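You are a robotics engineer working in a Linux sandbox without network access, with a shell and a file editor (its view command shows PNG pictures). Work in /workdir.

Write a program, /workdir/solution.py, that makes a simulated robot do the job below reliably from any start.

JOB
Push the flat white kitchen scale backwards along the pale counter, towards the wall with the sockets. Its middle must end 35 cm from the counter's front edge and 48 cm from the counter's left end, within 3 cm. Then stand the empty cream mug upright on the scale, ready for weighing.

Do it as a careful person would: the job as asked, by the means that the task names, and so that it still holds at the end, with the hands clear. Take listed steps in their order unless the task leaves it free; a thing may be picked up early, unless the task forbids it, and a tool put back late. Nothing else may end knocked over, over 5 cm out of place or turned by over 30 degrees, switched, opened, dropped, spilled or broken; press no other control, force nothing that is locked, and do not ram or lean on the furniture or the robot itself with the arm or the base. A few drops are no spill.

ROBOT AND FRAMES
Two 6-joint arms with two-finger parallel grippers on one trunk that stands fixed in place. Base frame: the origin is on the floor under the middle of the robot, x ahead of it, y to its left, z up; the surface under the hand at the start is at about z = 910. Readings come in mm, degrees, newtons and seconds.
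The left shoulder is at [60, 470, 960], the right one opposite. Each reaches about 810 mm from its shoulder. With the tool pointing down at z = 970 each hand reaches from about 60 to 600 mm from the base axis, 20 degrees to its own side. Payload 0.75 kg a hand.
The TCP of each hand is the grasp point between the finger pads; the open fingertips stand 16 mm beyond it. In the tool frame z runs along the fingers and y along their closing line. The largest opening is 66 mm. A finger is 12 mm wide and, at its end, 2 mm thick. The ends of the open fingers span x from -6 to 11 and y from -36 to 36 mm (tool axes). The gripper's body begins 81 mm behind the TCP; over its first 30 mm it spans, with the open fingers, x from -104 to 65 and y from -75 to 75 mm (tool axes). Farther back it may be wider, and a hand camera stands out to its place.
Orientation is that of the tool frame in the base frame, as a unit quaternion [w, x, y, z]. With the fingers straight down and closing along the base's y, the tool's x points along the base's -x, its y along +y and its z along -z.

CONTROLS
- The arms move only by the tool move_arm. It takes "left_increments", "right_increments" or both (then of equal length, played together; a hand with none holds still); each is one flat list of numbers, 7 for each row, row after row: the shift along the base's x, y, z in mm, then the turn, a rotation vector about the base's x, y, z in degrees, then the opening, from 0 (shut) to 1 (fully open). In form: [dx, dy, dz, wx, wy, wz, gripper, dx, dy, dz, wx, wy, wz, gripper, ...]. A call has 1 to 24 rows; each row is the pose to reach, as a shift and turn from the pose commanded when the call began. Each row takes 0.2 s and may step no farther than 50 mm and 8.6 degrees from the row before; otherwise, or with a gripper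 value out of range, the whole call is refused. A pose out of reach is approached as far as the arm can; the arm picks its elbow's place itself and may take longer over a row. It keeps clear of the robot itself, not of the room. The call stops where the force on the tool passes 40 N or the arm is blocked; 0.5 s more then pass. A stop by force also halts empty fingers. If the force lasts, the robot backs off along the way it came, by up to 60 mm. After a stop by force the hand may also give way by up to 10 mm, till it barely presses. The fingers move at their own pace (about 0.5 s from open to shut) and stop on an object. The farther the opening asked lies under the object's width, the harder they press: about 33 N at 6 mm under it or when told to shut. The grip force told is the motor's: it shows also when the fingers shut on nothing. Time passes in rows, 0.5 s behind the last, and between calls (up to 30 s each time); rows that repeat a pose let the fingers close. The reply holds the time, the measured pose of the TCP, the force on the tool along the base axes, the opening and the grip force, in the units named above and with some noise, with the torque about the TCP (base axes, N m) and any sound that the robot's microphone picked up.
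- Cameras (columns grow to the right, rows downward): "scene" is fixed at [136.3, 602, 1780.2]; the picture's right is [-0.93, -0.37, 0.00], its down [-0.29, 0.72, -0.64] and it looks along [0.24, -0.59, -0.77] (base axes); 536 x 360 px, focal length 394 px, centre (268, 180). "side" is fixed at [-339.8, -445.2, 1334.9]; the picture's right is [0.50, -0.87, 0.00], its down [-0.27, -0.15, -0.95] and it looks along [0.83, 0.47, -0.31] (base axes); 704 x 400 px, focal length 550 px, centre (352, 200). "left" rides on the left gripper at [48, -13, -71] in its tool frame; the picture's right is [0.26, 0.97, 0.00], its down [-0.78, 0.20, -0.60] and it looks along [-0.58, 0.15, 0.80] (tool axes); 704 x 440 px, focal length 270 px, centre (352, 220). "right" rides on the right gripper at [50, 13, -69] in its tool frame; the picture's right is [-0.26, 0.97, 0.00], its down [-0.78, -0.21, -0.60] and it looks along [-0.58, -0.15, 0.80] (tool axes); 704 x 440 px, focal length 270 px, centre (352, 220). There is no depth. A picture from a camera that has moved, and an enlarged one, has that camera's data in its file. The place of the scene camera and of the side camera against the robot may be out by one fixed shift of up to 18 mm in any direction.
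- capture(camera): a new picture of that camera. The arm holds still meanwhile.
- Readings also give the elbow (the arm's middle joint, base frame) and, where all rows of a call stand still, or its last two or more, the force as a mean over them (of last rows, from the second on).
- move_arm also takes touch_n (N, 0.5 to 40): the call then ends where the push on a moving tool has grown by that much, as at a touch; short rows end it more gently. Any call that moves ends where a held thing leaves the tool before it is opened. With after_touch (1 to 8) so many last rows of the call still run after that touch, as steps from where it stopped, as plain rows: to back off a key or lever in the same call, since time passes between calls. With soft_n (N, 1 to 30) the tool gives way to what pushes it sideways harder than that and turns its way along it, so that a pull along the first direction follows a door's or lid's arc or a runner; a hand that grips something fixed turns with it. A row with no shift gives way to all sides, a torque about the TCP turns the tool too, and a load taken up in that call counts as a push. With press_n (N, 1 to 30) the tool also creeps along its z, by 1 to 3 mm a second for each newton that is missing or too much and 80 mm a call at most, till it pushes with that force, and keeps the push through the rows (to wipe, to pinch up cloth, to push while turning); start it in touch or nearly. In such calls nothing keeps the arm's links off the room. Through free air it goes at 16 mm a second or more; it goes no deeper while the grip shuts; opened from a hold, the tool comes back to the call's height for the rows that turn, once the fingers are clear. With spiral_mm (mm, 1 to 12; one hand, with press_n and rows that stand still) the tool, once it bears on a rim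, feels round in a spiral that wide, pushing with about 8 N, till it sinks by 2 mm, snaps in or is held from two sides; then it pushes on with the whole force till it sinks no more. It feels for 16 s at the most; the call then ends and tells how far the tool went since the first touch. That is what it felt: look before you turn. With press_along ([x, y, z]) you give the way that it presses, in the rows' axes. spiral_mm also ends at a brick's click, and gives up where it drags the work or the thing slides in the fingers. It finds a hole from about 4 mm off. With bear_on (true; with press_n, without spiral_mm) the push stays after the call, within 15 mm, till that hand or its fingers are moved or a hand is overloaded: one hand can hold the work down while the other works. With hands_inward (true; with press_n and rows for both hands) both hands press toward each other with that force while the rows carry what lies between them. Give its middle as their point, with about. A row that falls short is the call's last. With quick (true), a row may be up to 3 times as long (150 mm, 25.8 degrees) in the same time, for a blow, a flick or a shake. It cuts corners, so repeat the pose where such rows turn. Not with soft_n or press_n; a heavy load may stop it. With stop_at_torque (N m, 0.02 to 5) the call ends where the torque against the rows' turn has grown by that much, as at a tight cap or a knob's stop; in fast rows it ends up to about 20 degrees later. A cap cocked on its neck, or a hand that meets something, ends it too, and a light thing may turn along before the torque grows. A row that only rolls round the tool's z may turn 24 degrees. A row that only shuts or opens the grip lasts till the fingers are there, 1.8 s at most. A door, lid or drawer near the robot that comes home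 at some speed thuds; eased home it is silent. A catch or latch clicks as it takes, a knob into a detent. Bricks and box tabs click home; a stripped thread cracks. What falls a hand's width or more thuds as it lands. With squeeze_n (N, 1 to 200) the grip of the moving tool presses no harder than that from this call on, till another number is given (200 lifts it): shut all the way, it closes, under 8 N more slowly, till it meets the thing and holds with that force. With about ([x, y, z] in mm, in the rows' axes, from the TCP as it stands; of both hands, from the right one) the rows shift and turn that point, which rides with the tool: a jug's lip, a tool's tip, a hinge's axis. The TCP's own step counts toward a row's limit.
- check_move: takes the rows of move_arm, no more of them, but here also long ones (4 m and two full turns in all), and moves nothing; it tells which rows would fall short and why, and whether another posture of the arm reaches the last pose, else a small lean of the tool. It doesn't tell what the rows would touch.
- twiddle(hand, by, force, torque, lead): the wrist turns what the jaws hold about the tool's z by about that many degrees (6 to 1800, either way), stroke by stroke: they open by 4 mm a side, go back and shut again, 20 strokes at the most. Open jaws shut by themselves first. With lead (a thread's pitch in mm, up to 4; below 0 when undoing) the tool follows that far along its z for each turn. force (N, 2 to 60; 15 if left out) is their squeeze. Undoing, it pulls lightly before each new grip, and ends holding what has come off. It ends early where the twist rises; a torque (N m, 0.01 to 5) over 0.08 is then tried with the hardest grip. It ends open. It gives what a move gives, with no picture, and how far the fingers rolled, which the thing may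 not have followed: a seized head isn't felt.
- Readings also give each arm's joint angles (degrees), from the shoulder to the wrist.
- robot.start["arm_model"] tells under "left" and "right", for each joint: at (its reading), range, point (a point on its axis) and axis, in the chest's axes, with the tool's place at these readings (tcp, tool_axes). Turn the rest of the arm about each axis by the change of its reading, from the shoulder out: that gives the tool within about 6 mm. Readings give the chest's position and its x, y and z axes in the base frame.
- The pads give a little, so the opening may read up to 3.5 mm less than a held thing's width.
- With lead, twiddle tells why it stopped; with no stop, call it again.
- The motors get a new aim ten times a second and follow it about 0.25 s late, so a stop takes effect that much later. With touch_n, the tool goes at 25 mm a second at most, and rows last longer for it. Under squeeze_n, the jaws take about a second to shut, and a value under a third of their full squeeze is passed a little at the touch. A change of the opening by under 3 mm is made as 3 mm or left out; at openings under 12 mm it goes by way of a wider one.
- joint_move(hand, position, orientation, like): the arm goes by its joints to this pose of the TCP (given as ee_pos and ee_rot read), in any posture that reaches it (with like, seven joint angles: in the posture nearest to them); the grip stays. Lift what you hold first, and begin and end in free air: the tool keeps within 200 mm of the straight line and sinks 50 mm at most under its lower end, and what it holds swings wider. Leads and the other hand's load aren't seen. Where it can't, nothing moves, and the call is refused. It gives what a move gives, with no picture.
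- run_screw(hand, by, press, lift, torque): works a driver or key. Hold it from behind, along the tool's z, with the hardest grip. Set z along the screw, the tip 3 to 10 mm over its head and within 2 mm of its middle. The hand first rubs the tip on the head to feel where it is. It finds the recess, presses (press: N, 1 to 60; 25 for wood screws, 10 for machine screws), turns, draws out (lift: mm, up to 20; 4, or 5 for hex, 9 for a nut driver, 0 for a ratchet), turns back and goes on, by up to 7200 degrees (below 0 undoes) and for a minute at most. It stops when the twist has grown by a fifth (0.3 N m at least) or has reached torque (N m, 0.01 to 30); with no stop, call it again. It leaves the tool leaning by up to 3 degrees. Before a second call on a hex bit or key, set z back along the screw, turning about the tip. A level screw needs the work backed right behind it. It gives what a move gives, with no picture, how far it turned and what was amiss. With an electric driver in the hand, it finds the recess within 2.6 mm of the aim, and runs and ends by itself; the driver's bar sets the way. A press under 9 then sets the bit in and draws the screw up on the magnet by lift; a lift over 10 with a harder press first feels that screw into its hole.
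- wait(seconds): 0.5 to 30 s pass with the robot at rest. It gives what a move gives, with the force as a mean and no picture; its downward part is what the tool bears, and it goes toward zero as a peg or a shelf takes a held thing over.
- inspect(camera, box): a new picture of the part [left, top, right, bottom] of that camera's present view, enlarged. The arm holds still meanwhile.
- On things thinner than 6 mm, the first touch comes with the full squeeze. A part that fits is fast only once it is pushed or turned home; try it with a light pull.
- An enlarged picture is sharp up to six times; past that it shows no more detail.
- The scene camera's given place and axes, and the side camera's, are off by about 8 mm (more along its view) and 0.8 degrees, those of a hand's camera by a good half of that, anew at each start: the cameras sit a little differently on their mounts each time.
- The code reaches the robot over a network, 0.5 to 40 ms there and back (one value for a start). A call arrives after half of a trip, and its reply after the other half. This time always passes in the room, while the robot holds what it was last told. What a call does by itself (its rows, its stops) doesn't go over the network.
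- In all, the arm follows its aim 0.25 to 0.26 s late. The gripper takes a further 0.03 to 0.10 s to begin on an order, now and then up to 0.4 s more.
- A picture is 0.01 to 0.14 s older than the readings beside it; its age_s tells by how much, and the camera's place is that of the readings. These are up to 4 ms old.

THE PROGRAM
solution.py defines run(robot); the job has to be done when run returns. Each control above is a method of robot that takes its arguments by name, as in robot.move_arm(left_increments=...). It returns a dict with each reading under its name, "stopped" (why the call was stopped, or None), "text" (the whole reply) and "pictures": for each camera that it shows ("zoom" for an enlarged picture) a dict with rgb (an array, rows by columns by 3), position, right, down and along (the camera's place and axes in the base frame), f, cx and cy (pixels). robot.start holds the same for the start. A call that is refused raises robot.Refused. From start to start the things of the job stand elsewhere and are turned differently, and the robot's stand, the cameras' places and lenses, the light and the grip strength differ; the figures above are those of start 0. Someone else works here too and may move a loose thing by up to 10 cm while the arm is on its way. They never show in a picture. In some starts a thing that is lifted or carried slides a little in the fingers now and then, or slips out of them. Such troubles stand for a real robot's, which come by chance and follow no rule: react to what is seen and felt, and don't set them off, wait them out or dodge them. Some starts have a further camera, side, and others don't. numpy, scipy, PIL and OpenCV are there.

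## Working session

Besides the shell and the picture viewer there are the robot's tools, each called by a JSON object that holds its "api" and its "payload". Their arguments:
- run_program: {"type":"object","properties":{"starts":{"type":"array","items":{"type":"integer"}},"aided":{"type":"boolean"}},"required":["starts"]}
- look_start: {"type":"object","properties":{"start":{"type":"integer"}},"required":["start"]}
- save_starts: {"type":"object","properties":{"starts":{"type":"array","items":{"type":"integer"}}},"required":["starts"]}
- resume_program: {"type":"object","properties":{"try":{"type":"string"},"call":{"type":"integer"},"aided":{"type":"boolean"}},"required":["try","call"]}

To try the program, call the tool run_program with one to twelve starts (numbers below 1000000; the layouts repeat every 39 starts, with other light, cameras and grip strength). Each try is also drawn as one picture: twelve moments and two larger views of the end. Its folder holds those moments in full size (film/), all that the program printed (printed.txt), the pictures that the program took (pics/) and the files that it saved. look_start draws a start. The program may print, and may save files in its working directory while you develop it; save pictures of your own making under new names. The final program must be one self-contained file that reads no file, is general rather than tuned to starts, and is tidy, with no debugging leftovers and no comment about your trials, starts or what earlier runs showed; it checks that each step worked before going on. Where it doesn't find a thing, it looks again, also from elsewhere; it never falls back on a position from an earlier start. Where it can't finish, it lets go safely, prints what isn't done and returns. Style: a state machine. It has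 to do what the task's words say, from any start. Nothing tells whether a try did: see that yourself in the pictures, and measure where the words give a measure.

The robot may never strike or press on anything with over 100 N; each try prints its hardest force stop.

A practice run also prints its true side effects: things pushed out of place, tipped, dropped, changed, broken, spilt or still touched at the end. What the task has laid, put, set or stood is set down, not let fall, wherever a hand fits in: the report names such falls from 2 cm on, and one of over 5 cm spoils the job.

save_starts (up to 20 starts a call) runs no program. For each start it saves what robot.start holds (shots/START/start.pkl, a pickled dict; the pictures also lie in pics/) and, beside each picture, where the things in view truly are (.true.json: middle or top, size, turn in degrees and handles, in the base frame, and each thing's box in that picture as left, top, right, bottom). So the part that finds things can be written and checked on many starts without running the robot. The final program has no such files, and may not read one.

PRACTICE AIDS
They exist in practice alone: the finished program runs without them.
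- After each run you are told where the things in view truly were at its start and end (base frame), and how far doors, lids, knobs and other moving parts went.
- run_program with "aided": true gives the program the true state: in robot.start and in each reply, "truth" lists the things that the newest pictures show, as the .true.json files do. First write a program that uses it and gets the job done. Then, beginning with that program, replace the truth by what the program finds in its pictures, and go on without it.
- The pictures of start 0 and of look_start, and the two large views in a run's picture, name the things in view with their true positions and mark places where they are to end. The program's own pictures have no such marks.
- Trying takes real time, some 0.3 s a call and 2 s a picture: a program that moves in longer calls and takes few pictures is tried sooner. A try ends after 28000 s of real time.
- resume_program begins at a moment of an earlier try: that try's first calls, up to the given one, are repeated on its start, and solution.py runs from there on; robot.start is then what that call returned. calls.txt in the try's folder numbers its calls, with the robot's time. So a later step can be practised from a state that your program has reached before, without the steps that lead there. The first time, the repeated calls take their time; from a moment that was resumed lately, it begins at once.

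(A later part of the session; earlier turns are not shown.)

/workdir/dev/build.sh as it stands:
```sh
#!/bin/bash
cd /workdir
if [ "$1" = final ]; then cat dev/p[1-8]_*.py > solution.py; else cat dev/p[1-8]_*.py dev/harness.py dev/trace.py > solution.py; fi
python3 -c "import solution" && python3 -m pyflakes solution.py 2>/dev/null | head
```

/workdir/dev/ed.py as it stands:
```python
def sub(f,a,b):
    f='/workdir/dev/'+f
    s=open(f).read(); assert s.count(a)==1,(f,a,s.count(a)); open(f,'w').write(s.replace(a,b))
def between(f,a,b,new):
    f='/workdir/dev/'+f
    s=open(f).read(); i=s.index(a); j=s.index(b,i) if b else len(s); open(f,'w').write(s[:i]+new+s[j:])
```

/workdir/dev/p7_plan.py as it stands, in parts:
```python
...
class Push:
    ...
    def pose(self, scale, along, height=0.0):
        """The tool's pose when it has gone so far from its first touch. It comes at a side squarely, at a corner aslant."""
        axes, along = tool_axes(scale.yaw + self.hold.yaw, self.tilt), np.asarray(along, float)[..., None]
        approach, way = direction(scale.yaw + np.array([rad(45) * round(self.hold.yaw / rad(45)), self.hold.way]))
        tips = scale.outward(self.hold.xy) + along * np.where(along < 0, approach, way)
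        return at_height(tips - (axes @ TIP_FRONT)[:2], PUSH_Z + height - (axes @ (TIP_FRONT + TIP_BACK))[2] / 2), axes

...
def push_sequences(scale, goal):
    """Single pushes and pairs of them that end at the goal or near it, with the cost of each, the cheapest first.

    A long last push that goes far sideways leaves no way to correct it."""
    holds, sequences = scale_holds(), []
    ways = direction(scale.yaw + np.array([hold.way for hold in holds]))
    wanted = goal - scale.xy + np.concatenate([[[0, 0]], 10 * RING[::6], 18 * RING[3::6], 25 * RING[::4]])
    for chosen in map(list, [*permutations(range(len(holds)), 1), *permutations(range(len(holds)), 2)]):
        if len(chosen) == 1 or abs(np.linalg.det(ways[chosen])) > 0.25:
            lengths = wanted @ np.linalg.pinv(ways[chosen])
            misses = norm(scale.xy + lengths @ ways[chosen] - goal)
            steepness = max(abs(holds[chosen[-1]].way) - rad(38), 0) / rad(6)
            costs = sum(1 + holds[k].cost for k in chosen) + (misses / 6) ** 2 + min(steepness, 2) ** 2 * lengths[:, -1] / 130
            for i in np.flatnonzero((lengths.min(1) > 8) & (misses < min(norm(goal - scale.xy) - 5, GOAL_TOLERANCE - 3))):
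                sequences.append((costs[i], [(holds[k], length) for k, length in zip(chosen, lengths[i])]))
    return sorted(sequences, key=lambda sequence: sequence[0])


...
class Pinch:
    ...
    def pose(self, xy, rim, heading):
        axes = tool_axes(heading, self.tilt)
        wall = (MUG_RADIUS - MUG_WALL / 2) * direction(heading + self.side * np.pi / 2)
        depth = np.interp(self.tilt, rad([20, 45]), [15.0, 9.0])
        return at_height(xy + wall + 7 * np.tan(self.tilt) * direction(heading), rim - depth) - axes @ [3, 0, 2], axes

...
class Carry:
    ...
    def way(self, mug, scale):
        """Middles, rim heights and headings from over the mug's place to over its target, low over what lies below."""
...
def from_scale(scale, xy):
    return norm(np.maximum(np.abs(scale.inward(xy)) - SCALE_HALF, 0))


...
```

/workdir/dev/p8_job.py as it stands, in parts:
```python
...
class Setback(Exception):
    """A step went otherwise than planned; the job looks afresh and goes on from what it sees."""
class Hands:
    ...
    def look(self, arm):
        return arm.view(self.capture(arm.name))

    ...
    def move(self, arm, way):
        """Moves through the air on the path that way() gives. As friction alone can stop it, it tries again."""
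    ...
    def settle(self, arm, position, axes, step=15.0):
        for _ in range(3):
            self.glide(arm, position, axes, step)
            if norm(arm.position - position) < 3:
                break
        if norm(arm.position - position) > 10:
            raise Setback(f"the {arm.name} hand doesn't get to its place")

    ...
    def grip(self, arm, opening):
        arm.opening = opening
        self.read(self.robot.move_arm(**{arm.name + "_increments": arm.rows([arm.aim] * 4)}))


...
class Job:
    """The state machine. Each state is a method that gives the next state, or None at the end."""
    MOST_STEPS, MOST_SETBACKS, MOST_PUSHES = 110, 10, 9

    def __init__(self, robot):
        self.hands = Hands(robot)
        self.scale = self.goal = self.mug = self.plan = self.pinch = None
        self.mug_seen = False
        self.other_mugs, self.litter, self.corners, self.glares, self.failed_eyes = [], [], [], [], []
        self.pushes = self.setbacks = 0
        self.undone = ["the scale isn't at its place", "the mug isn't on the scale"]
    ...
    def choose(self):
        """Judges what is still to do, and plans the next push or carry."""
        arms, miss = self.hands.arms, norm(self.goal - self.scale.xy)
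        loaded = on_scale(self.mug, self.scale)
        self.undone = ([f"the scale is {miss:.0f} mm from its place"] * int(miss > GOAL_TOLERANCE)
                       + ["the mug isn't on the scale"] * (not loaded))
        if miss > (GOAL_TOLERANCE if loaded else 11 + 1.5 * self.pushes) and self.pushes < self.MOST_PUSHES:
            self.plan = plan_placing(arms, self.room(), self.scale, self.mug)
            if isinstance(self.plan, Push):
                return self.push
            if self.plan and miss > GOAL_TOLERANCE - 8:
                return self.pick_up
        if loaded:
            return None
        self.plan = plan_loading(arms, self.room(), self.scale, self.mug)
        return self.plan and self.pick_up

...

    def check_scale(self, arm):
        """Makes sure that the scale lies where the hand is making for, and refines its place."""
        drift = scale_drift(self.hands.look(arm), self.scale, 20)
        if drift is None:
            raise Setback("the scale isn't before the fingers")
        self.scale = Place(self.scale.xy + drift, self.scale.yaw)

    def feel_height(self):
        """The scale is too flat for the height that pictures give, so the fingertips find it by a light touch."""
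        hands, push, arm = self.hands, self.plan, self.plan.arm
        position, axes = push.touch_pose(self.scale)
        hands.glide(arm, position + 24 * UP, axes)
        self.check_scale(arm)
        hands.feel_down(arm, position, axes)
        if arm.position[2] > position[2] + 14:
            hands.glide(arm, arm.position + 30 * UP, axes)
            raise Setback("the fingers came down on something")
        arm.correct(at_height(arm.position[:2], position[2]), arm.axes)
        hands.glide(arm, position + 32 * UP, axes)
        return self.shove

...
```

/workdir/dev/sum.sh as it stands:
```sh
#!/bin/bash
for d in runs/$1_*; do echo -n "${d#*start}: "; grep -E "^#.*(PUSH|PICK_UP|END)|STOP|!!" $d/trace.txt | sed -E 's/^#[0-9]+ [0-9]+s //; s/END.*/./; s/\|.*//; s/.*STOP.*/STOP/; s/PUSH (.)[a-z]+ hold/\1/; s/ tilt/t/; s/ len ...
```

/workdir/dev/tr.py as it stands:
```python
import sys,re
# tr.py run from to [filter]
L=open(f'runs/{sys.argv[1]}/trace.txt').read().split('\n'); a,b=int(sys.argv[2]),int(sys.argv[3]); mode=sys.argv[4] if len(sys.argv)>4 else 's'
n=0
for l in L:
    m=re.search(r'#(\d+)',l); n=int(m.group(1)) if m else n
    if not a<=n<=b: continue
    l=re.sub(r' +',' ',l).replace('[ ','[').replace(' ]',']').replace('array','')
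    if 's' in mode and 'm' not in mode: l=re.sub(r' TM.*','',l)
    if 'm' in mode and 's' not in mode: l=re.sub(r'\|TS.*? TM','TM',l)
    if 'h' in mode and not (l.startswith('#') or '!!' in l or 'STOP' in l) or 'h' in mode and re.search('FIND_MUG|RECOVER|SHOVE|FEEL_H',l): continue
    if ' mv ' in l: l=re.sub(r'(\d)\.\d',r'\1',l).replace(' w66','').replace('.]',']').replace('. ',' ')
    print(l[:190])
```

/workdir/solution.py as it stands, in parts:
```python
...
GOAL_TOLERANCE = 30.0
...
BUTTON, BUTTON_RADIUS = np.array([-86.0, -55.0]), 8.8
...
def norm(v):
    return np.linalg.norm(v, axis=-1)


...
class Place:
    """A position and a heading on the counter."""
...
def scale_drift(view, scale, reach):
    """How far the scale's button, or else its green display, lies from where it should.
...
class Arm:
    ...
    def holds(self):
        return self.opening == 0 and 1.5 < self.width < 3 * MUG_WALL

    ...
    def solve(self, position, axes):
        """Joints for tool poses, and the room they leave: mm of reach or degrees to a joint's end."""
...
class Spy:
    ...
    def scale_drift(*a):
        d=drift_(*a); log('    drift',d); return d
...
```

{"api": "run_program", "payload": {"starts": [78,85,90,80,97,86], "aided": true}}

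```text
start 78: the program ran to its end; ended at 262 s after 150 calls; force stops 0; side effects: none; picture: runs/015_start78/film.png
truly, at the start (base frame, mm): kitchen scale middle [484.0, -253.0, 919.0], turned -90.0 degrees; tea counter worktop top [579.0, -450.0, 910.0], turned -90.0 degrees; mug middle [342.0, -63.0, 957.0], turned -89.0 degrees; kitchen scale tare button middle [398.0, -308.0, 929.0], slid to -0.0 (shut 0.0, open 2.0); teaspoon middle [370.0, -500.0, 917.0], turned 90.0 degrees; electric cooking pot heat dial middle [553.0, -510.0, 962.0], turned to 210.0 degrees (shut 210.0, open 0.0); mug middle [491.0, 218.0, 957.0], turned 90.0 degrees; dial middle [380.0, -670.0, 958.0], turned to 0.0 degrees (shut 0.0, open 355.0); kitchen timer middle [380.0, -670.0, 927.0], turned -90.0 degrees; electric cooking pot lid middle [683.0, -510.0, 1125.0], turned -90.0 degrees; electric cooking pot middle [683.0, -510.0, 1005.0], turned -90.0 degrees; kettle lid middle [671.0, 135.0, 1125.0], turned to -0.0 degrees (shut 0.0, open 82.0)
truly, at the end (base frame, mm): kitchen scale middle [624.0, -163.0, 919.0], turned -88.0 degrees; tea counter worktop top [579.0, -450.0, 910.0], turned -90.0 degrees; mug middle [615.0, -182.0, 975.0], turned -130.0 degrees; teaspoon middle [370.0, -500.0, 917.0], turned 90.0 degrees; dial middle [380.0, -670.0, 958.0], turned to 0.0 degrees (shut 0.0, open 355.0); kitchen timer middle [380.0, -670.0, 927.0], turned -90.0 degrees; electric cooking pot heat dial middle [553.0, -510.0, 962.0], turned to 210.0 degrees (shut 210.0, open 0.0); mug middle [491.0, 218.0, 957.0], turned 90.0 degrees; electric cooking pot lid middle [683.0, -510.0, 1125.0], turned -90.0 degrees; kitchen scale tare button middle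 [541.0, -221.0, 929.0], slid to -0.0 (shut 0.0, open 2.0)
truly, parts that move: kitchen scale tare button slides from 0 (shut) to 2 (open) mm: -0 at the start, -0 to -0 on the way, -0 at the end; electric cooking pot heat dial turns from 210 (shut) to 0 (open) degrees: 210 at the start, 210 to 210 on the way, 210 at the end; dial turns from 0 (shut) to 355 (open) degrees: 0 at the start, 0 to 0 on the way, 0 at the end; kettle lid turns from 0 (shut) to 82 (open) degrees: -0 at the start, -0 to -0 on the way, -0 at the end; kettle switch turns from 0 (shut) to 14 (open) degrees: 0 at the start, 0 to 0 on the way, 0 at the end; top tea counter drawer slides from 0 (shut) to 475 (open) mm: 0 at the start, 0 to 0 on the way, 0 at the end; second tea counter drawer slides from 0 (shut) to 475 (open) mm: 0 at the start, 0 to 0 on the way, 0 at the end
push: the scale isn't before the fingers
Done.

start 85: the program ran to its end; ended at 307 s after 200 calls; force stops 0; side effects: none; picture: runs/015_start85/film.png
truly, at the start (base frame, mm): kitchen scale middle [425.0, -230.0, 919.0], turned -90.0 degrees; tea counter worktop top [579.0, -400.0, 910.0], turned -90.0 degrees; mug middle [337.0, 61.0, 957.0], turned -69.0 degrees; kitchen scale tare button middle [339.0, -285.0, 929.0], slid to -0.0 (shut 0.0, open 2.0); teaspoon middle [370.0, -450.0, 917.0], turned 90.0 degrees; mug middle [356.0, 268.0, 957.0], turned 90.0 degrees; electric cooking pot heat dial middle [553.0, -460.0, 962.0], turned to 210.0 degrees (shut 210.0, open 0.0); dial middle [380.0, -620.0, 958.0], turned to 0.0 degrees (shut 0.0, open 355.0); kettle switch middle [573.0, 133.0, 948.0], turned to 0.0 degrees (shut 0.0, open 14.0); kitchen timer middle [380.0, -620.0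, 927.0], turned -90.0 degrees; electric cooking pot lid middle [683.0, -460.0, 1125.0], turned -90.0 degrees; electric cooking pot middle [683.0, -460.0, 1005.0], turned -90.0 degrees; top tea counter drawer middle [516.0, 38.0, 787.0], slid to 0.0 (shut 0.0, open 475.0); kettle lid middle [671.0, 185.0, 1125.0], turned to -0.0 degrees (shut 0.0, open 82.0); kettle middle [670.0, 157.0, 1024.0], turned -90.0 degrees
truly, at the end (base frame, mm): kitchen scale middle [635.0, -119.0, 919.0], turned -87.0 degrees; tea counter worktop top [579.0, -400.0, 910.0], turned -90.0 degrees; mug middle [660.0, -105.0, 975.0], turned -8.0 degrees; dial middle [380.0, -620.0, 958.0], turned to 0.0 degrees (shut 0.0, open 355.0); teaspoon middle [370.0, -450.0, 917.0], turned 90.0 degrees; kitchen timer middle [380.0, -620.0, 927.0], turned -90.0 degrees; mug middle [356.0, 268.0, 957.0], turned 90.0 degrees; electric cooking pot heat dial middle [553.0, -460.0, 962.0], turned to 210.0 degrees (shut 210.0, open 0.0); electric cooking pot lid middle [683.0, -460.0, 1125.0], turned -90.0 degrees; electric cooking pot middle [683.0, -460.0, 1005.0], turned -90.0 degrees
truly, parts that move: kitchen scale tare button slides from 0 (shut) to 2 (open) mm: -0 at the start, -0 to -0 on the way, -0 at the end; electric cooking pot heat dial turns from 210 (shut) to 0 (open) degrees: 210 at the start, 210 to 210 on the way, 210 at the end; dial turns from 0 (shut) to 355 (open) degrees: 0 at the start, 0 to 0 on the way, 0 at the end; kettle switch turns from 0 (shut) to 14 (open) degrees: 0 at the start, 0 to 0 on the way, 0 at the end; top tea counter drawer slides from 0 (shut) to 475 (open) mm: 0 at the start, 0 to 0 on the way, 0 at the end; kettle lid turns from 0 (shut) to 82 (open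) degrees: -0 at the start, -0 to -0 on the way, -0 at the end; second tea counter drawer slides from 0 (shut) to 475 (open) mm: 0 at the start, 0 to 0 on the way, 0 at the end
carry: the mug slipped out
Done.

start 90: the program ran to its end; ended at 497 s after 323 calls; force stops 0; side effects: none; picture: runs/015_start90/film.png
truly, at the start (base frame, mm): kitchen scale middle [363.0, -270.0, 919.0], turned -90.0 degrees; tea counter worktop top [579.0, -450.0, 910.0], turned -90.0 degrees; mug middle [336.0, -46.0, 957.0], turned -163.0 degrees; teaspoon middle [370.0, -500.0, 917.0], turned 90.0 degrees; kitchen scale tare button middle [277.0, -325.0, 929.0], slid to -0.0 (shut 0.0, open 2.0); electric cooking pot heat dial middle [553.0, -510.0, 962.0], turned to 210.0 degrees (shut 210.0, open 0.0); dial middle [380.0, -670.0, 958.0], turned to 0.0 degrees (shut 0.0, open 355.0); mug middle [382.0, 218.0, 957.0], turned 90.0 degrees; kitchen timer middle [380.0, -670.0, 927.0], turned -90.0 degrees; electric cooking pot lid middle [683.0, -510.0, 1125.0], turned -90.0 degrees; electric cooking pot middle [683.0, -510.0, 1005.0], turned -90.0 degrees; kettle lid middle [671.0, 135.0, 1125.0], turned to -0.0 degrees (shut 0.0, open 82.0)
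truly, at the end (base frame, mm): kitchen scale middle [363.0, -219.0, 919.0], turned -74.0 degrees; tea counter worktop top [579.0, -450.0, 910.0], turned -90.0 degrees; mug middle [356.0, -223.0, 975.0], turned -137.0 degrees; teaspoon middle [370.0, -500.0, 917.0], turned 90.0 degrees; dial middle [380.0, -670.0, 958.0], turned to 0.0 degrees (shut 0.0, open 355.0); kitchen scale tare button middle [295.0, -295.0, 929.0], slid to -0.0 (shut 0.0, open 2.0); kitchen timer middle [380.0, -670.0, 927.0], turned -90.0 degrees; electric cooking pot heat dial middle [553.0, -510.0, 962.0], turned to 210.0 degrees (shut 210.0, open 0.0); mug middle [382.0, 218.0, 957.0], turned 90.0 degrees; electric cooking pot lid middle [683.0, -510.0, 1125.0], turned -90.0 degrees; electric cooking pot middle [683.0, -510.0, 1005.0], turned -90.0 degrees
truly, parts that move: kitchen scale tare button slides from 0 (shut) to 2 (open) mm: -0 at the start, -0 to -0 on the way, -0 at the end; electric cooking pot heat dial turns from 210 (shut) to 0 (open) degrees: 210 at the start, 210 to 210 on the way, 210 at the end; dial turns from 0 (shut) to 355 (open) degrees: 0 at the start, 0 to 0 on the way, 0 at the end; kettle lid turns from 0 (shut) to 82 (open) degrees: -0 at the start, -0 to -0 on the way, -0 at the end; kettle switch turns from 0 (shut) to 14 (open) degrees: 0 at the start, 0 to 0 on the way, 0 at the end; top tea counter drawer slides from 0 (shut) to 475 (open) mm: 0 at the start, 0 to 0 on the way, 0 at the end; left tea counter cupboard door turns from 0 (shut) to 94 (open) degrees: 0 at the start, 0 to 0 on the way, 0 at the end; second tea counter drawer slides from 0 (shut) to 475 (open) mm: 0 at the start, 0 to 0 on the way, 0 at the end
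Not done: the scale is 269 mm from its place

start 80: the program ran to its end; ended at 323 s after 213 calls; force stops 0; side effects: none; picture: runs/015_start80/film.png
truly, at the start (base frame, mm): kitchen scale middle [416.0, -60.0, 919.0], turned -90.0 degrees; tea counter worktop top [579.0, -400.0, 910.0], turned -90.0 degrees; mug middle [431.0, 131.0, 957.0], turned -21.0 degrees; kitchen scale tare button middle [330.0, -115.0, 929.0], slid to -0.0 (shut 0.0, open 2.0); mug middle [481.0, 268.0, 957.0], turned 90.0 degrees; teaspoon middle [370.0, -450.0, 917.0], turned 90.0 degrees; kettle switch middle [573.0, 133.0, 948.0], turned to 0.0 degrees (shut 0.0, open 14.0); top tea counter drawer middle [516.0, 38.0, 787.0], slid to 0.0 (shut 0.0, open 475.0); kettle lid middle [671.0, 185.0, 1125.0], turned to -0.0 degrees (shut 0.0, open 82.0); electric cooking pot heat dial middle [553.0, -460.0, 962.0], turned to 210.0 degrees (shut 210.0, open 0.0); kettle middle [670.0, 157.0, 1024.0], turned -90.0 degrees; kettle base middle [670.0, 188.0, 921.0], turned -90.0 degrees
truly, at the end (base frame, mm): kitchen scale middle [629.0, -119.0, 919.0], turned -89.0 degrees; tea counter worktop top [579.0, -400.0, 910.0], turned -90.0 degrees; mug middle [642.0, -144.0, 975.0], turned -23.0 degrees; teaspoon middle [370.0, -450.0, 917.0], turned 90.0 degrees; dial middle [380.0, -620.0, 958.0], turned to 0.0 degrees (shut 0.0, open 355.0); kitchen timer middle [380.0, -620.0, 927.0], turned -90.0 degrees; electric cooking pot heat dial middle [553.0, -460.0, 962.0], turned to 210.0 degrees (shut 210.0, open 0.0); mug middle [481.0, 268.0, 957.0], turned 90.0 degrees; electric cooking pot lid middle [683.0, -460.0, 1125.0], turned -90.0 degrees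; electric cooking pot middle [683.0, -460.0, 1005.0], turned -90.0 degrees
truly, parts that move: kitchen scale tare button slides from 0 (shut) to 2 (open) mm: -0 at the start, -0 to -0 on the way, -0 at the end; kettle switch turns from 0 (shut) to 14 (open) degrees: 0 at the start, 0 to 0 on the way, 0 at the end; top tea counter drawer slides from 0 (shut) to 475 (open) mm: 0 at the start, 0 to 0 on the way, 0 at the end; kettle lid turns from 0 (shut) to 82 (open) degrees: -0 at the start, -0 to -0 on the way, -0 at the end; electric cooking pot heat dial turns from 210 (shut) to 0 (open) degrees: 210 at the start, 210 to 210 on the way, 210 at the end; dial turns from 0 (shut) to 355 (open) degrees: 0 at the start, 0 to 0 on the way, 0 at the end; second tea counter drawer slides from 0 (shut) to 475 (open) mm: 0 at the start, 0 to 0 on the way, 0 at the end
pick_up: the mug isn't where it was
carry: the mug slipped out
Done.

start 97: the program ran to its end; ended at 228 s after 156 calls; force stops 0; side effects: none; picture: runs/015_start97/film.png
truly, at the start (base frame, mm): kitchen scale middle [417.0, -313.0, 919.0], turned -90.0 degrees; tea counter worktop top [579.0, -450.0, 910.0], turned -90.0 degrees; mug middle [359.0, -10.0, 957.0], turned 12.0 degrees; kitchen scale tare button middle [331.0, -368.0, 929.0], slid to -0.0 (shut 0.0, open 2.0); teaspoon middle [370.0, -500.0, 917.0], turned 90.0 degrees; electric cooking pot heat dial middle [553.0, -510.0, 962.0], turned to 210.0 degrees (shut 210.0, open 0.0); dial middle [380.0, -670.0, 958.0], turned to 0.0 degrees (shut 0.0, open 355.0); kitchen timer middle [380.0, -670.0, 927.0], turned -90.0 degrees; electric cooking pot lid middle [683.0, -510.0, 1125.0], turned -90.0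 degrees; mug middle [430.0, 140.0, 957.0], turned 90.0 degrees; electric cooking pot middle [683.0, -510.0, 1005.0], turned -90.0 degrees
truly, at the end (base frame, mm): kitchen scale middle [627.0, -179.0, 919.0], turned -95.0 degrees; tea counter worktop top [579.0, -450.0, 910.0], turned -90.0 degrees; mug middle [661.0, -177.0, 975.0], turned -2.0 degrees; teaspoon middle [370.0, -500.0, 917.0], turned 90.0 degrees; dial middle [380.0, -670.0, 958.0], turned to 0.0 degrees (shut 0.0, open 355.0); kitchen timer middle [380.0, -670.0, 927.0], turned -90.0 degrees; electric cooking pot heat dial middle [553.0, -510.0, 962.0], turned to 210.0 degrees (shut 210.0, open 0.0); electric cooking pot lid middle [683.0, -510.0, 1125.0], turned -90.0 degrees; kitchen scale tare button middle [537.0, -226.0, 929.0], slid to -0.0 (shut 0.0, open 2.0); mug middle [430.0, 140.0, 957.0], turned 90.0 degrees; electric cooking pot middle [683.0, -510.0, 1005.0], turned -90.0 degrees
truly, parts that move: kitchen scale tare button slides from 0 (shut) to 2 (open) mm: -0 at the start, -0 to -0 on the way, -0 at the end; electric cooking pot heat dial turns from 210 (shut) to 0 (open) degrees: 210 at the start, 210 to 210 on the way, 210 at the end; dial turns from 0 (shut) to 355 (open) degrees: 0 at the start, 0 to 0 on the way, 0 at the end; kettle switch turns from 0 (shut) to 14 (open) degrees: 0 at the start, 0 to 0 on the way, 0 at the end; top tea counter drawer slides from 0 (shut) to 475 (open) mm: 0 at the start, 0 to 0 on the way, 0 at the end; kettle lid turns from 0 (shut) to 82 (open) degrees: -0 at the start, -0 to -0 on the way, -0 at the end; left tea counter cupboard door turns from 0 (shut) to 94 (open) degrees: 0 at the start, 0 to 0 on the way, 0 at the end; second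 tea counter drawer slides from 0 (shut) to 475 (open) mm: 0 at the start, 0 to 0 on the way, 0 at the end
Done.

start 86: the program ran to its end; ended at 327 s after 221 calls; force stops 0; side effects: none; picture: runs/015_start86/film.png
truly, at the start (base frame, mm): kitchen scale middle [370.0, -79.0, 919.0], turned -90.0 degrees; tea counter worktop top [579.0, -400.0, 910.0], turned -90.0 degrees; mug middle [474.0, 132.0, 957.0], turned 148.0 degrees; kitchen scale tare button middle [284.0, -134.0, 929.0], slid to -0.0 (shut 0.0, open 2.0); mug middle [430.0, 296.0, 957.0], turned 90.0 degrees; kettle switch middle [573.0, 133.0, 948.0], turned to 0.0 degrees (shut 0.0, open 14.0); teaspoon middle [370.0, -450.0, 917.0], turned 90.0 degrees; top tea counter drawer middle [516.0, 38.0, 787.0], slid to 0.0 (shut 0.0, open 475.0); kettle lid middle [670.0, 185.0, 1125.0], turned to -0.0 degrees (shut 0.0, open 82.0); kettle middle [670.0, 157.0, 1024.0], turned -90.0 degrees; kettle base middle [670.0, 188.0, 921.0], turned -90.0 degrees
truly, at the end (base frame, mm): kitchen scale middle [624.0, -117.0, 919.0], turned -88.0 degrees; tea counter worktop top [579.0, -400.0, 910.0], turned -90.0 degrees; mug middle [629.0, -118.0, 975.0], turned 93.0 degrees; dial middle [380.0, -620.0, 958.0], turned to 0.0 degrees (shut 0.0, open 355.0); teaspoon middle [370.0, -450.0, 917.0], turned 90.0 degrees; kitchen timer middle [380.0, -620.0, 927.0], turned -90.0 degrees; mug middle [430.0, 296.0, 957.0], turned 90.0 degrees; electric cooking pot heat dial middle [553.0, -460.0, 962.0], turned to 210.0 degrees (shut 210.0, open 0.0); electric cooking pot lid middle [683.0, -460.0, 1125.0], turned -90.0 degrees; electric cooking pot middle [683.0, -460.0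, 1005.0], turned -90.0 degrees
truly, parts that move: kitchen scale tare button slides from 0 (shut) to 2 (open) mm: -0 at the start, -0 to -0 on the way, -0 at the end; kettle switch turns from 0 (shut) to 14 (open) degrees: 0 at the start, 0 to 0 on the way, 0 at the end; top tea counter drawer slides from 0 (shut) to 475 (open) mm: 0 at the start, 0 to 0 on the way, 0 at the end; kettle lid turns from 0 (shut) to 82 (open) degrees: -0 at the start, -0 to -0 on the way, -0 at the end; dial turns from 0 (shut) to 355 (open) degrees: 0 at the start, 0 to 0 on the way, 0 at the end; electric cooking pot heat dial turns from 210 (shut) to 0 (open) degrees: 210 at the start, 210 to 210 on the way, 210 at the end; second tea counter drawer slides from 0 (shut) to 475 (open) mm: 0 at the start, 0 to 0 on the way, 0 at the end
carry: the mug slipped out
Done.
```

```bash
cd /workdir; dev/sum.sh 015; python3 dev/tr.py 015_start90 0 400 hs | grep -E "PUSH|SURVEY" | cut -c1-110 | head -24; python3 dev/tr.py 015_start90 13 50 s | cut -c1-110
```

```text
78: r90t0L75 <the scale isn't before the fingers> [r t15] r0t18L86 r0t18L71 [r t33] . 
80: [l t6] <the mug isn't where it was> [l t6] l-90t30L69 r0t18L140^ r0t18L70 [l t6] [r t39] <the mug slipped out> [r t39] . 
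85: r90t18L104 r0t18L128^ r0t18L69 l-60t42L12 [r t45] <the mug slipped out> [r t45] . 
86: l-90t24L48 l-90t30L18 r0t18L183^ r0t18L72 [l t15] [r t39] <the mug slipped out> [r t39] . 
90: r90t18L95 [l t21] r-90t0L21 r-90t0L20 r-90t0L22 r-90t6L23 r-90t6L24 r-90t6L26 r-90t12L24 r-90t12L27 [r t24] . 
97: r90t18L136^ r0t18L146^ r0t18L71 [r t33] . 
#6 12s SURVEY |TS[363. -270.]0 d[-4.7 -6.9]0.2
#12 28s PUSH right hold90 tilt18 len95 top0 |TS[363. -270.]0 d[5. -10.2]0.0
#47 70s SURVEY |TS[353. -175.]3 d[22.1 3.1]-3.0
#72 116s SURVEY |TS[353. -175.]3 d[2. -3.9]0.5
#76 126s PUSH right hold-90 tilt0 len21 top0 |TS[353. -175.]3 d[2.7 -6.]0.8
#99 155s SURVEY |TS[354. -178.]4 d[-4. 4.1]-0.2
#103 166s PUSH right hold-90 tilt0 len20 top0 |TS[354. -178.]4 d[1.2 -5.]0.8
#126 196s SURVEY |TS[354. -182.]6 d[-5. 5.1]-1.2
#130 207s PUSH right hold-90 tilt0 len22 top0 |TS[354. -182.]6 d[0.7 -4.]0.0
#154 237s SURVEY |TS[355. -188.]7 d[-6.2 4.8]-1.0
#158 248s PUSH right hold-90 tilt6 len23 top0 |TS[355. -188.]7 d[1.4 -1.5]0.6
#181 277s SURVEY |TS[356. -191.]8 d[-8.9 2.7]-0.4
#185 288s PUSH right hold-90 tilt6 len24 top0 |TS[356. -191.]8 d[-0. -4.5]0.6
#208 317s SURVEY |TS[356. -195.]10 d[-8.3 2.9]-1.4
#212 328s PUSH right hold-90 tilt6 len26 top0 |TS[356. -195.]10 d[0.8 -3.7]-0.0
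#235 358s SURVEY |TS[358. -203.]11 d[-11. 2.]-1.0
#239 369s PUSH right hold-90 tilt12 len24 top0 |TS[358. -203.]11 d[2.7 -4.9]0.6
#262 398s SURVEY |TS[360. -209.]13 d[-10.9 0.9]-1.4
#266 409s PUSH right hold-90 tilt12 len27 top0 |TS[360. -209.]13 d[1.1 -4.4]0.4
#289 437s SURVEY |TS[363. -219.]16 d[-12.1 0.9]-2.6
#318 482s SURVEY |TS[363. -219.]16 d[0.3 -4.5]0.1
 #13 mv l at[265 479 1136] err[-4 -0 -3] F[9 -0 7] 
 #14 mv r at[306 -349 1078] err[-1 0 -1] F[-0 -1 5] 
 #15 mv r at[305 -349 1017] err[-1 0 0] F[-0 1 6] 
 #16 pic right |TS[363. -270.]0 d[5. -10.2]0.0
 #17 mv r at[328 -405 1095] err[3 -1 0] F[-10 1 -8] 
 #18 pic right |TS[363. -270.]0 d[5. -10.2]0.0
 trust r dP[-0. 0. -10.2] dA[-4.3 -2.2 2.1] tw[-4.3 -2.2 2.1] tcp[-0. 0. -10.2] calTrue
 #19 mv r at[370 -398 973] err[-4 0 -2] F[-0 -1 6] 
 #20 pic right |TS[363. -270.]0 d[12.1 3.3]0.0
 drift [0. 0.]
#20 46s FEEL_HEIGHT |TS[363. -270.]0 d[12.1 3.3]0.0
 #21 mv r at[375 -386 951] err[0 0 -0] F[0 -2 5] 
 #22 pic right |TS[363. -270.]0 d[12.1 3.3]0.0
 drift [0. 0.]
 #23 mv r at[374 -386 938] err[-0 0 -1] F[0 -0 5] 
 #24 mv r at[374 -386 935] err[-0 -0 0] F[-0 -0 6] 
 #25 mv r at[375 -385 930] err[0 0 0] F[0 -1 6] 
 #26 mv r at[374 -385 925] err[-0 0 0] F[1 -1 5] 
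 #27 mv r at[375 -385 923] err[0 0 3] F[1 -2 15] w65 
 #28 mv r at[376 -386 923] err[0 0 8] F[0 -4 23] w64 
 #29 mv r at[375 -386 923] err[-0 0 0] F[1 -2 8] w65 
 #30 mv r at[377 -386 962] err[1 -0 2] F[2 -0 -8] 
#30 56s SHOVE |TS[363. -270.]0 d[12.1 3.3]0.0
 #31 mv r at[374 -397 976] err[-0 0 0] F[2 1 -8] 
 #32 pic right |TS[363. -270.]0 d[12.1 3.3]0.0
 drift [0. 0.]
 #33 mv r at[372 -384 946] err[-2 -0 -1] F[1 -2 7] 
 #34 pic right |TS[363. -270.]0 d[12.1 3.3]0.0
 drift [0. 0.]
 #35 mv r at[375 -371 935] err[0 0 -0] F[1 -1 6] 
 #36 mv r at[375 -361 933] err[0 -2 -0] F[0 -4 7] w65 
 #37 pic right |TS[363. -270.]0 d[12.1 3.3]0.0
 drift [0. 0.]
 #38 mv r at[377 -334 934] err[2 0 0] F[-10 -5 0] 
 #39 pic right |TS[360. -245.]3 d[15.1 2.6]-3.0
 drift [0. 0.]
 #40 mv r at[375 -311 933] err[0 -0 0] F[-9 -6 -0] 
 #41 pic right |TS[356. -223.]3 d[19.1 2.9]-3.0
 drift [0. 0.]
 #42 mv r at[374 -287 933] err[-0 0 -0] F[-10 -7 1] 
 #43 pic right |TS[354. -199.]3 d[21.1 3.5]-3.0
 drift [0. 0.]
 #44 mv r at[374 -263 933] err[-0 0 -0] F[-9 -7 -0] 
 #45 pic right |TS[354. -175.]3 d[21.1 3.1]-3.0
 drift [0. 0.]
 #46 mv r at[374 -270 956] err[-0 3 0] F[2 1 -10] 
 #47 mv r at[375 -294 982] err[0 -1 0] F[0 1 -8] 
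#47 70s SURVEY |TS[353. -175.]3 d[22.1 3.1]-3.0
```

```bash
cd /workdir; python3 dev/tr.py 015_start90 103 126 s | cut -c1-110; python3 dev/tr.py 015_start90 103 126 s | grep pic | sed -E 's/ *#([0-9]+).*/\1/' | tr '\n' ','
```

```text
 #103 pic left |TS[354. -178.]4 d[-4. 4.1]-0.2
 trust l dP[0. -0. 3.2] dA[0.2 -0. 0.3] tw[-2.4 1.5 -0.5] tcp[0. -0. 11.8] calTrue
#103 166s FIND_MUG |TS[354. -178.]4 d[1.2 -5.]0.8
#103 166s CHOOSE miss[273.8 3.1] others[([385. , 198.6])] lit0 |TS[354. -178.]4 d[1.2 -5.]0.8
#103 166s PUSH right hold-90 tilt0 len20 top0 |TS[354. -178.]4 d[1.2 -5.]0.8
 #104 mv l at[265 477 1136] err[-4 -2 -3] F[8 -1 7] 
 #105 mv r at[322 -134 1116] err[-2 3 -4] F[-11 -17 -12] 
 #106 pic right |TS[354. -178.]4 d[1.2 -5.]0.8
 trust r dP[0. -0. 6.4] dA[-1.8 -2.3 1.4] tw[-1.8 -2.3 1.4] tcp[0. -0. 6.4] calTrue
 #107 mv r at[333 -53 972] err[-0 -3 -2] F[2 2 5] 
 #108 pic right |TS[354. -178.]4 d[-9.7 2.2]0.8
 drift [-4. -5.8]
#108 180s FEEL_HEIGHT |TS[354. -178.]4 d[-13.7 -3.6]0.8
 #109 mv r at[330 -67 948] err[0 -0 -1] F[12 18 0] 
 #110 pic right |TS[354. -178.]4 d[-13.7 -3.6]0.8
 drift [-2. -2.7]
 #111 mv r at[329 -66 941] err[-0 0 3] F[1 0 5] 
 #112 mv r at[330 -66 934] err[-0 0 4] F[-3 -2 9] 
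 #113 mv r at[330 -66 934] err[-0 0 11] F[4 5 22] 
 #114 mv r at[330 -66 935] err[-0 -0 0] F[-3 -5 6] 
 #115 mv r at[334 -64 958] err[3 2 0] F[3 5 -5] 
#115 187s SHOVE |TS[354. -178.]4 d[-15.7 -6.2]0.8
 #116 mv r at[327 -57 975] err[-0 0 0] F[-3 -6 -7] 
 #117 pic right |TS[354. -178.]4 d[-15.7 -6.2]0.8
 drift [7.6 19.4]
 #118 mv r at[335 -54 947] err[-1 -2 -0] F[0 1 5] 
 #119 pic right |TS[354. -178.]4 d[-8.1 13.2]0.8
 drift [1.7 3.8]
 #120 mv r at[339 -60 932] err[0 -0 -2] F[13 19 0] 
 #121 mv r at[339 -73 934] err[-0 0 0] F[11 19 0] 
 #122 pic right |TS[354. -178.]4 d[-6.4 17.]0.8
 drift [1. 1.]
 #123 mv r at[338 -90 935] err[-4 3 1] F[10 19 2] 
 #124 pic right |TS[354. -182.]6 d[-5. 5.1]-1.2
 drift [1.1 11.2]
 #125 mv r at[344 -81 957] err[3 -1 1] F[-10 -15 -4] 
 #126 mv r at[338 -59 981] err[-1 0 -0] F[-11 -16 -5] 
#126 196s SURVEY |TS[354. -182.]6 d[-5. 5.1]-1.2
103,106,108,110,117,119,122,124,
```

```bash
cd /workdir; for r in 015_start85 015_start80 015_start86 013_start52; do n=$(grep -n "slipped" runs/$r/trace.txt | head -1 | cut -d: -f1); a=$(head -$n runs/$r/trace.txt | grep -n " CARRY" | tail -1 | cut -d: -f1); echo "== $r"; sed -n "${a},$((n+8))p" runs/$r/trace.txt | grep -v trust | sed -E 's/\|TS.* TM/TM/; s/ +/ /g; s/ d\[.*//; s/err\[[^]]*\]//' | cut -c1-100 | grep -vE "RECOVER|FIND|CHOOSE|pic left"; done
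```

```text
== 015_start85
#151 218s CARRY TM[340.6 85.2] z909.0 t4
 #152 mv r at[ 318.1 106.9 1009.5]  F[ -0.7 -5.6 -12.4] w4.9 
 #153 mv r at[ 320.9 106.6 1013.8]  F[ -0.3 0.4 -11.4] w4.9 
 #154 pic right TM[339.6 83.2] z917.0 t5
 #155 mv r at[ 379.1 67.6 1028.9]  F[ 8.8 25.1 5.3] w3.4 
 #156 pic right TM[391.3 51.2] z900.0 t10
 #157 mv r at[ 441.8 26.9 1024.2]  F[-1.4 0. -9.7] w3.4 
 #158 pic right TM[462.7 9.5] z907.0 t3
 !! Setback('the mug slipped out')
 #161 mv r at[ 468.8 0.5 1114.2]  F[ -1.2 -2.8 -10.7] w65.8 BIG sag[ 0.2 -1. -1.6 -0.3 0.8 0.1] 
#161 228s SURVEY TM[447.4 37.2] z910.0 t0
#164 237s PICK_UP right s1 t45 h48 turn0 to[ 632.1 -125. ]1023.0 TM[447.4 37.2] z910.0 t0
== 015_start80
#171 253s CARRY TM[346.5 73.5] z910.0 t0
 #172 mv r at[ 321.6 103.9 1009.3]  F[ -8.4 -19.9 -8.8] w7.0 
 #173 mv r at[ 319.2 104.3 1014.7]  F[ -1. -7.7 -12.2] w7.0 
 #174 pic right TM[346.2 77.9] z928.0 t1
 #175 mv r at[ 377.3 62.8 1019.4]  F[ 9.4 18.7 1.4] w4.1 
 #176 pic right TM[408.5 40.5] z917.0 t2
 #177 mv r at[ 432.2 20. 1034.9]  F[ -0.6 0.7 -12.7] w4.1 
 #178 pic right TM[461.7 -3.2] z933.0 t2
 !! Setback('the mug slipped out')
 #181 mv r at[ 466. -23.1 1100.4]  F[-1.7 -1. -9.3] w65.6 BIG sag[ 0.5 -2. 0.2 -1.6 -0.4 1. ] 
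#181 264s SURVEY TM[477.9 -9.7] z910.0 t0
#184 273s PICK_UP right s1 t39 h48 turn0 to[ 624. -138.2]1023.0 TM[477.9 -9.7] z910.0 t0
== 015_start86
#182 260s CARRY TM[406.4 64.8] z910.0 t0
 #183 mv r at[ 433. 52.6 1011. ]  F[ 3.7 4.6 -9.3] w7.7 
 #184 mv r at[ 430.7 52.4 1009.7]  F[19.1 26.2 2. ] w7.7 
 #185 mv r at[ 433.2 50.9 1014.7]  F[ 0.3 1.8 -10.3] w7.7 
 #186 pic right TM[407.4 63.8] z929.0 t1
 !! Setback('the mug slipped out')
 #189 mv r at[ 473.7 -2.8 1089.9]  F[-0.5 -1.2 -9.3] w65.7 BIG sag[ 0.5 -1.3 -1.2 -1.3 0. 1.7] 
#189 269s SURVEY TM[448.9 31.6] z910.0 t0
#192 278s PICK_UP right s-1 t39 h18 turn0 to[ 621. -130.7]1023.0 TM[448.9 31.6] z910.0 t0
== 013_start52
#121 198s CARRY TM[414.8 73. ] z908.0 t2
 #122 mv r at[ 395.7 103.6 1009.7]  F[-11.4 -25.9 -8.9] w6.5 
 #123 mv r at[ 401.1 101.6 1014. ]  F[ 1. -1.1 -11.2] w6.5 
 #124 mv r at[ 395.7 104.4 1013.5]  F[13.6 30. 2. ] w6.5 
 #125 pic right TM[417.3 82.2] z917.0 t7
 #126 mv r at[ 450.4 51.9 1027.5]  F[15.5 26.5 0. ] w5.9 
 #127 pic right TM[476.3 30.2] z927.0 t10
 #128 mv r at[ 493.9 17.8 1042.9]  F[19.8 26.3 2.3] w5.9 
 #129 pic right TM[520.3 -3.8] z942.0 t11
 #130 mv r at[ 533.8 -17.3 1047.6]  F[-1.3 -0.1 0.4] w0.0 STOP stopped in row 4 (right hand): the he
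 !! Setback('the mug slipped out')
 #132 mv r at[ 526.7 -21. 1109.5]  F[ 1.9 2.4 -6.8] w65.8 BIG sag[ 0.3 -1.6 -0.8 -1.6 -0.3 1.1] 
#132 210s SURVEY TM[546.2 16. ] z910.0 t0
```

```bash
cd /workdir; cat > /tmp/e7.py <<'EOF'
import sys; sys.path.insert(0,'dev')
from ed import *
between('p8_job.py','    def check_scale(self, arm):','    def feel_height(',
'''    def check_scale(self, arm):
        """Makes sure that the scale lies where the hand is making for, and refines its place.

        The farther off its button is, the more of what shows comes from the camera's tilt."""
        drift = scale_drift(self.hands.look(arm), self.scale, 20)
        if drift is None:
            raise Setback("the scale isn't before the fingers")
        weight = np.interp(norm(self.plan.hold.xy - BUTTON), [60, 140], [0.9, 0.25])
        self.scale = Place(self.scale.xy + weight * drift, self.scale.yaw)

''')
sub('p8_job.py','MOST_STEPS, MOST_SETBACKS, MOST_PUSHES = 110, 10, 9','MOST_STEPS, MOST_SETBACKS, MOST_PUSHES = 160, 12, 12')
sub('p8_job.py','else 11 + 1.5 * self.pushes) and','else min(11 + 1.5 * self.pushes, GOAL_TOLERANCE - 6)) and')
sub('p7_plan.py','''            costs = sum(1 + holds[k].cost for k in chosen) + (misses / 6) ** 2 + min(steepness, 2) ** 2 * lengths[:, -1] / 130
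''','''            costs = (sum(1 + holds[k].cost for k in chosen) + (misses / 6) ** 2 + min(steepness, 2) ** 2 * lengths[:, -1] / 130
                     + np.maximum(30 - lengths[:, :-1], 0).sum(1) / 10)
''')
sub('p7_plan.py','''    A long last push that goes far sideways leaves no way to correct it."""''','''    A very short first push may do nothing, and a long last one that goes far sideways leaves no way to correct it."""''')
EOF
python3 /tmp/e7.py; dev/build.sh; cat > dev/hack_drop.py <<'EOF'
_carry=Job.carry
def carry(self):
    if getattr(self,'dropped',0) or self.plan.target.rim<1010: return _carry(self)
    self.dropped=1
    hands, pinch, arm = self.hands, self.pinch, self.pinch.arm
    xy, rims, headings = self.plan.way(self.mug, self.scale)
    hands.settle(arm, *pinch.pose(xy[0], rims[0], headings[0]), 8.0)
    out=3+int(abs(hands.robot.start['left_ee_pos'][0])*10)%30
    t=np.linspace(0,len(xy)-1,400); P=np.stack([np.interp(t,np.arange(len(xy)),c) for c in (*xy.T,rims,headings)],-1)
    k=np.flatnonzero(from_scale(self.scale,P[:,:2])>out)[-1]; P=P[np.linspace(0,k,2+int(t[k])).astype(int)]
    path=arm.solve(*pinch.pose(P[:,:2],P[:,2],P[:,3]))[0]
    hands.move(arm, lambda: path[np.argmin(norm(path - arm.joints)):])
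    self.mug=replace(self.mug,xy=P[-1,:2]); print('drop at',out)
    hands.grip(arm,20.0); hands.robot.wait(seconds=1)
    raise Setback('dropped on purpose')
Job.carry=carry
EOF
cat dev/hack_drop.py >> solution.py
```

```text
(no output)
```

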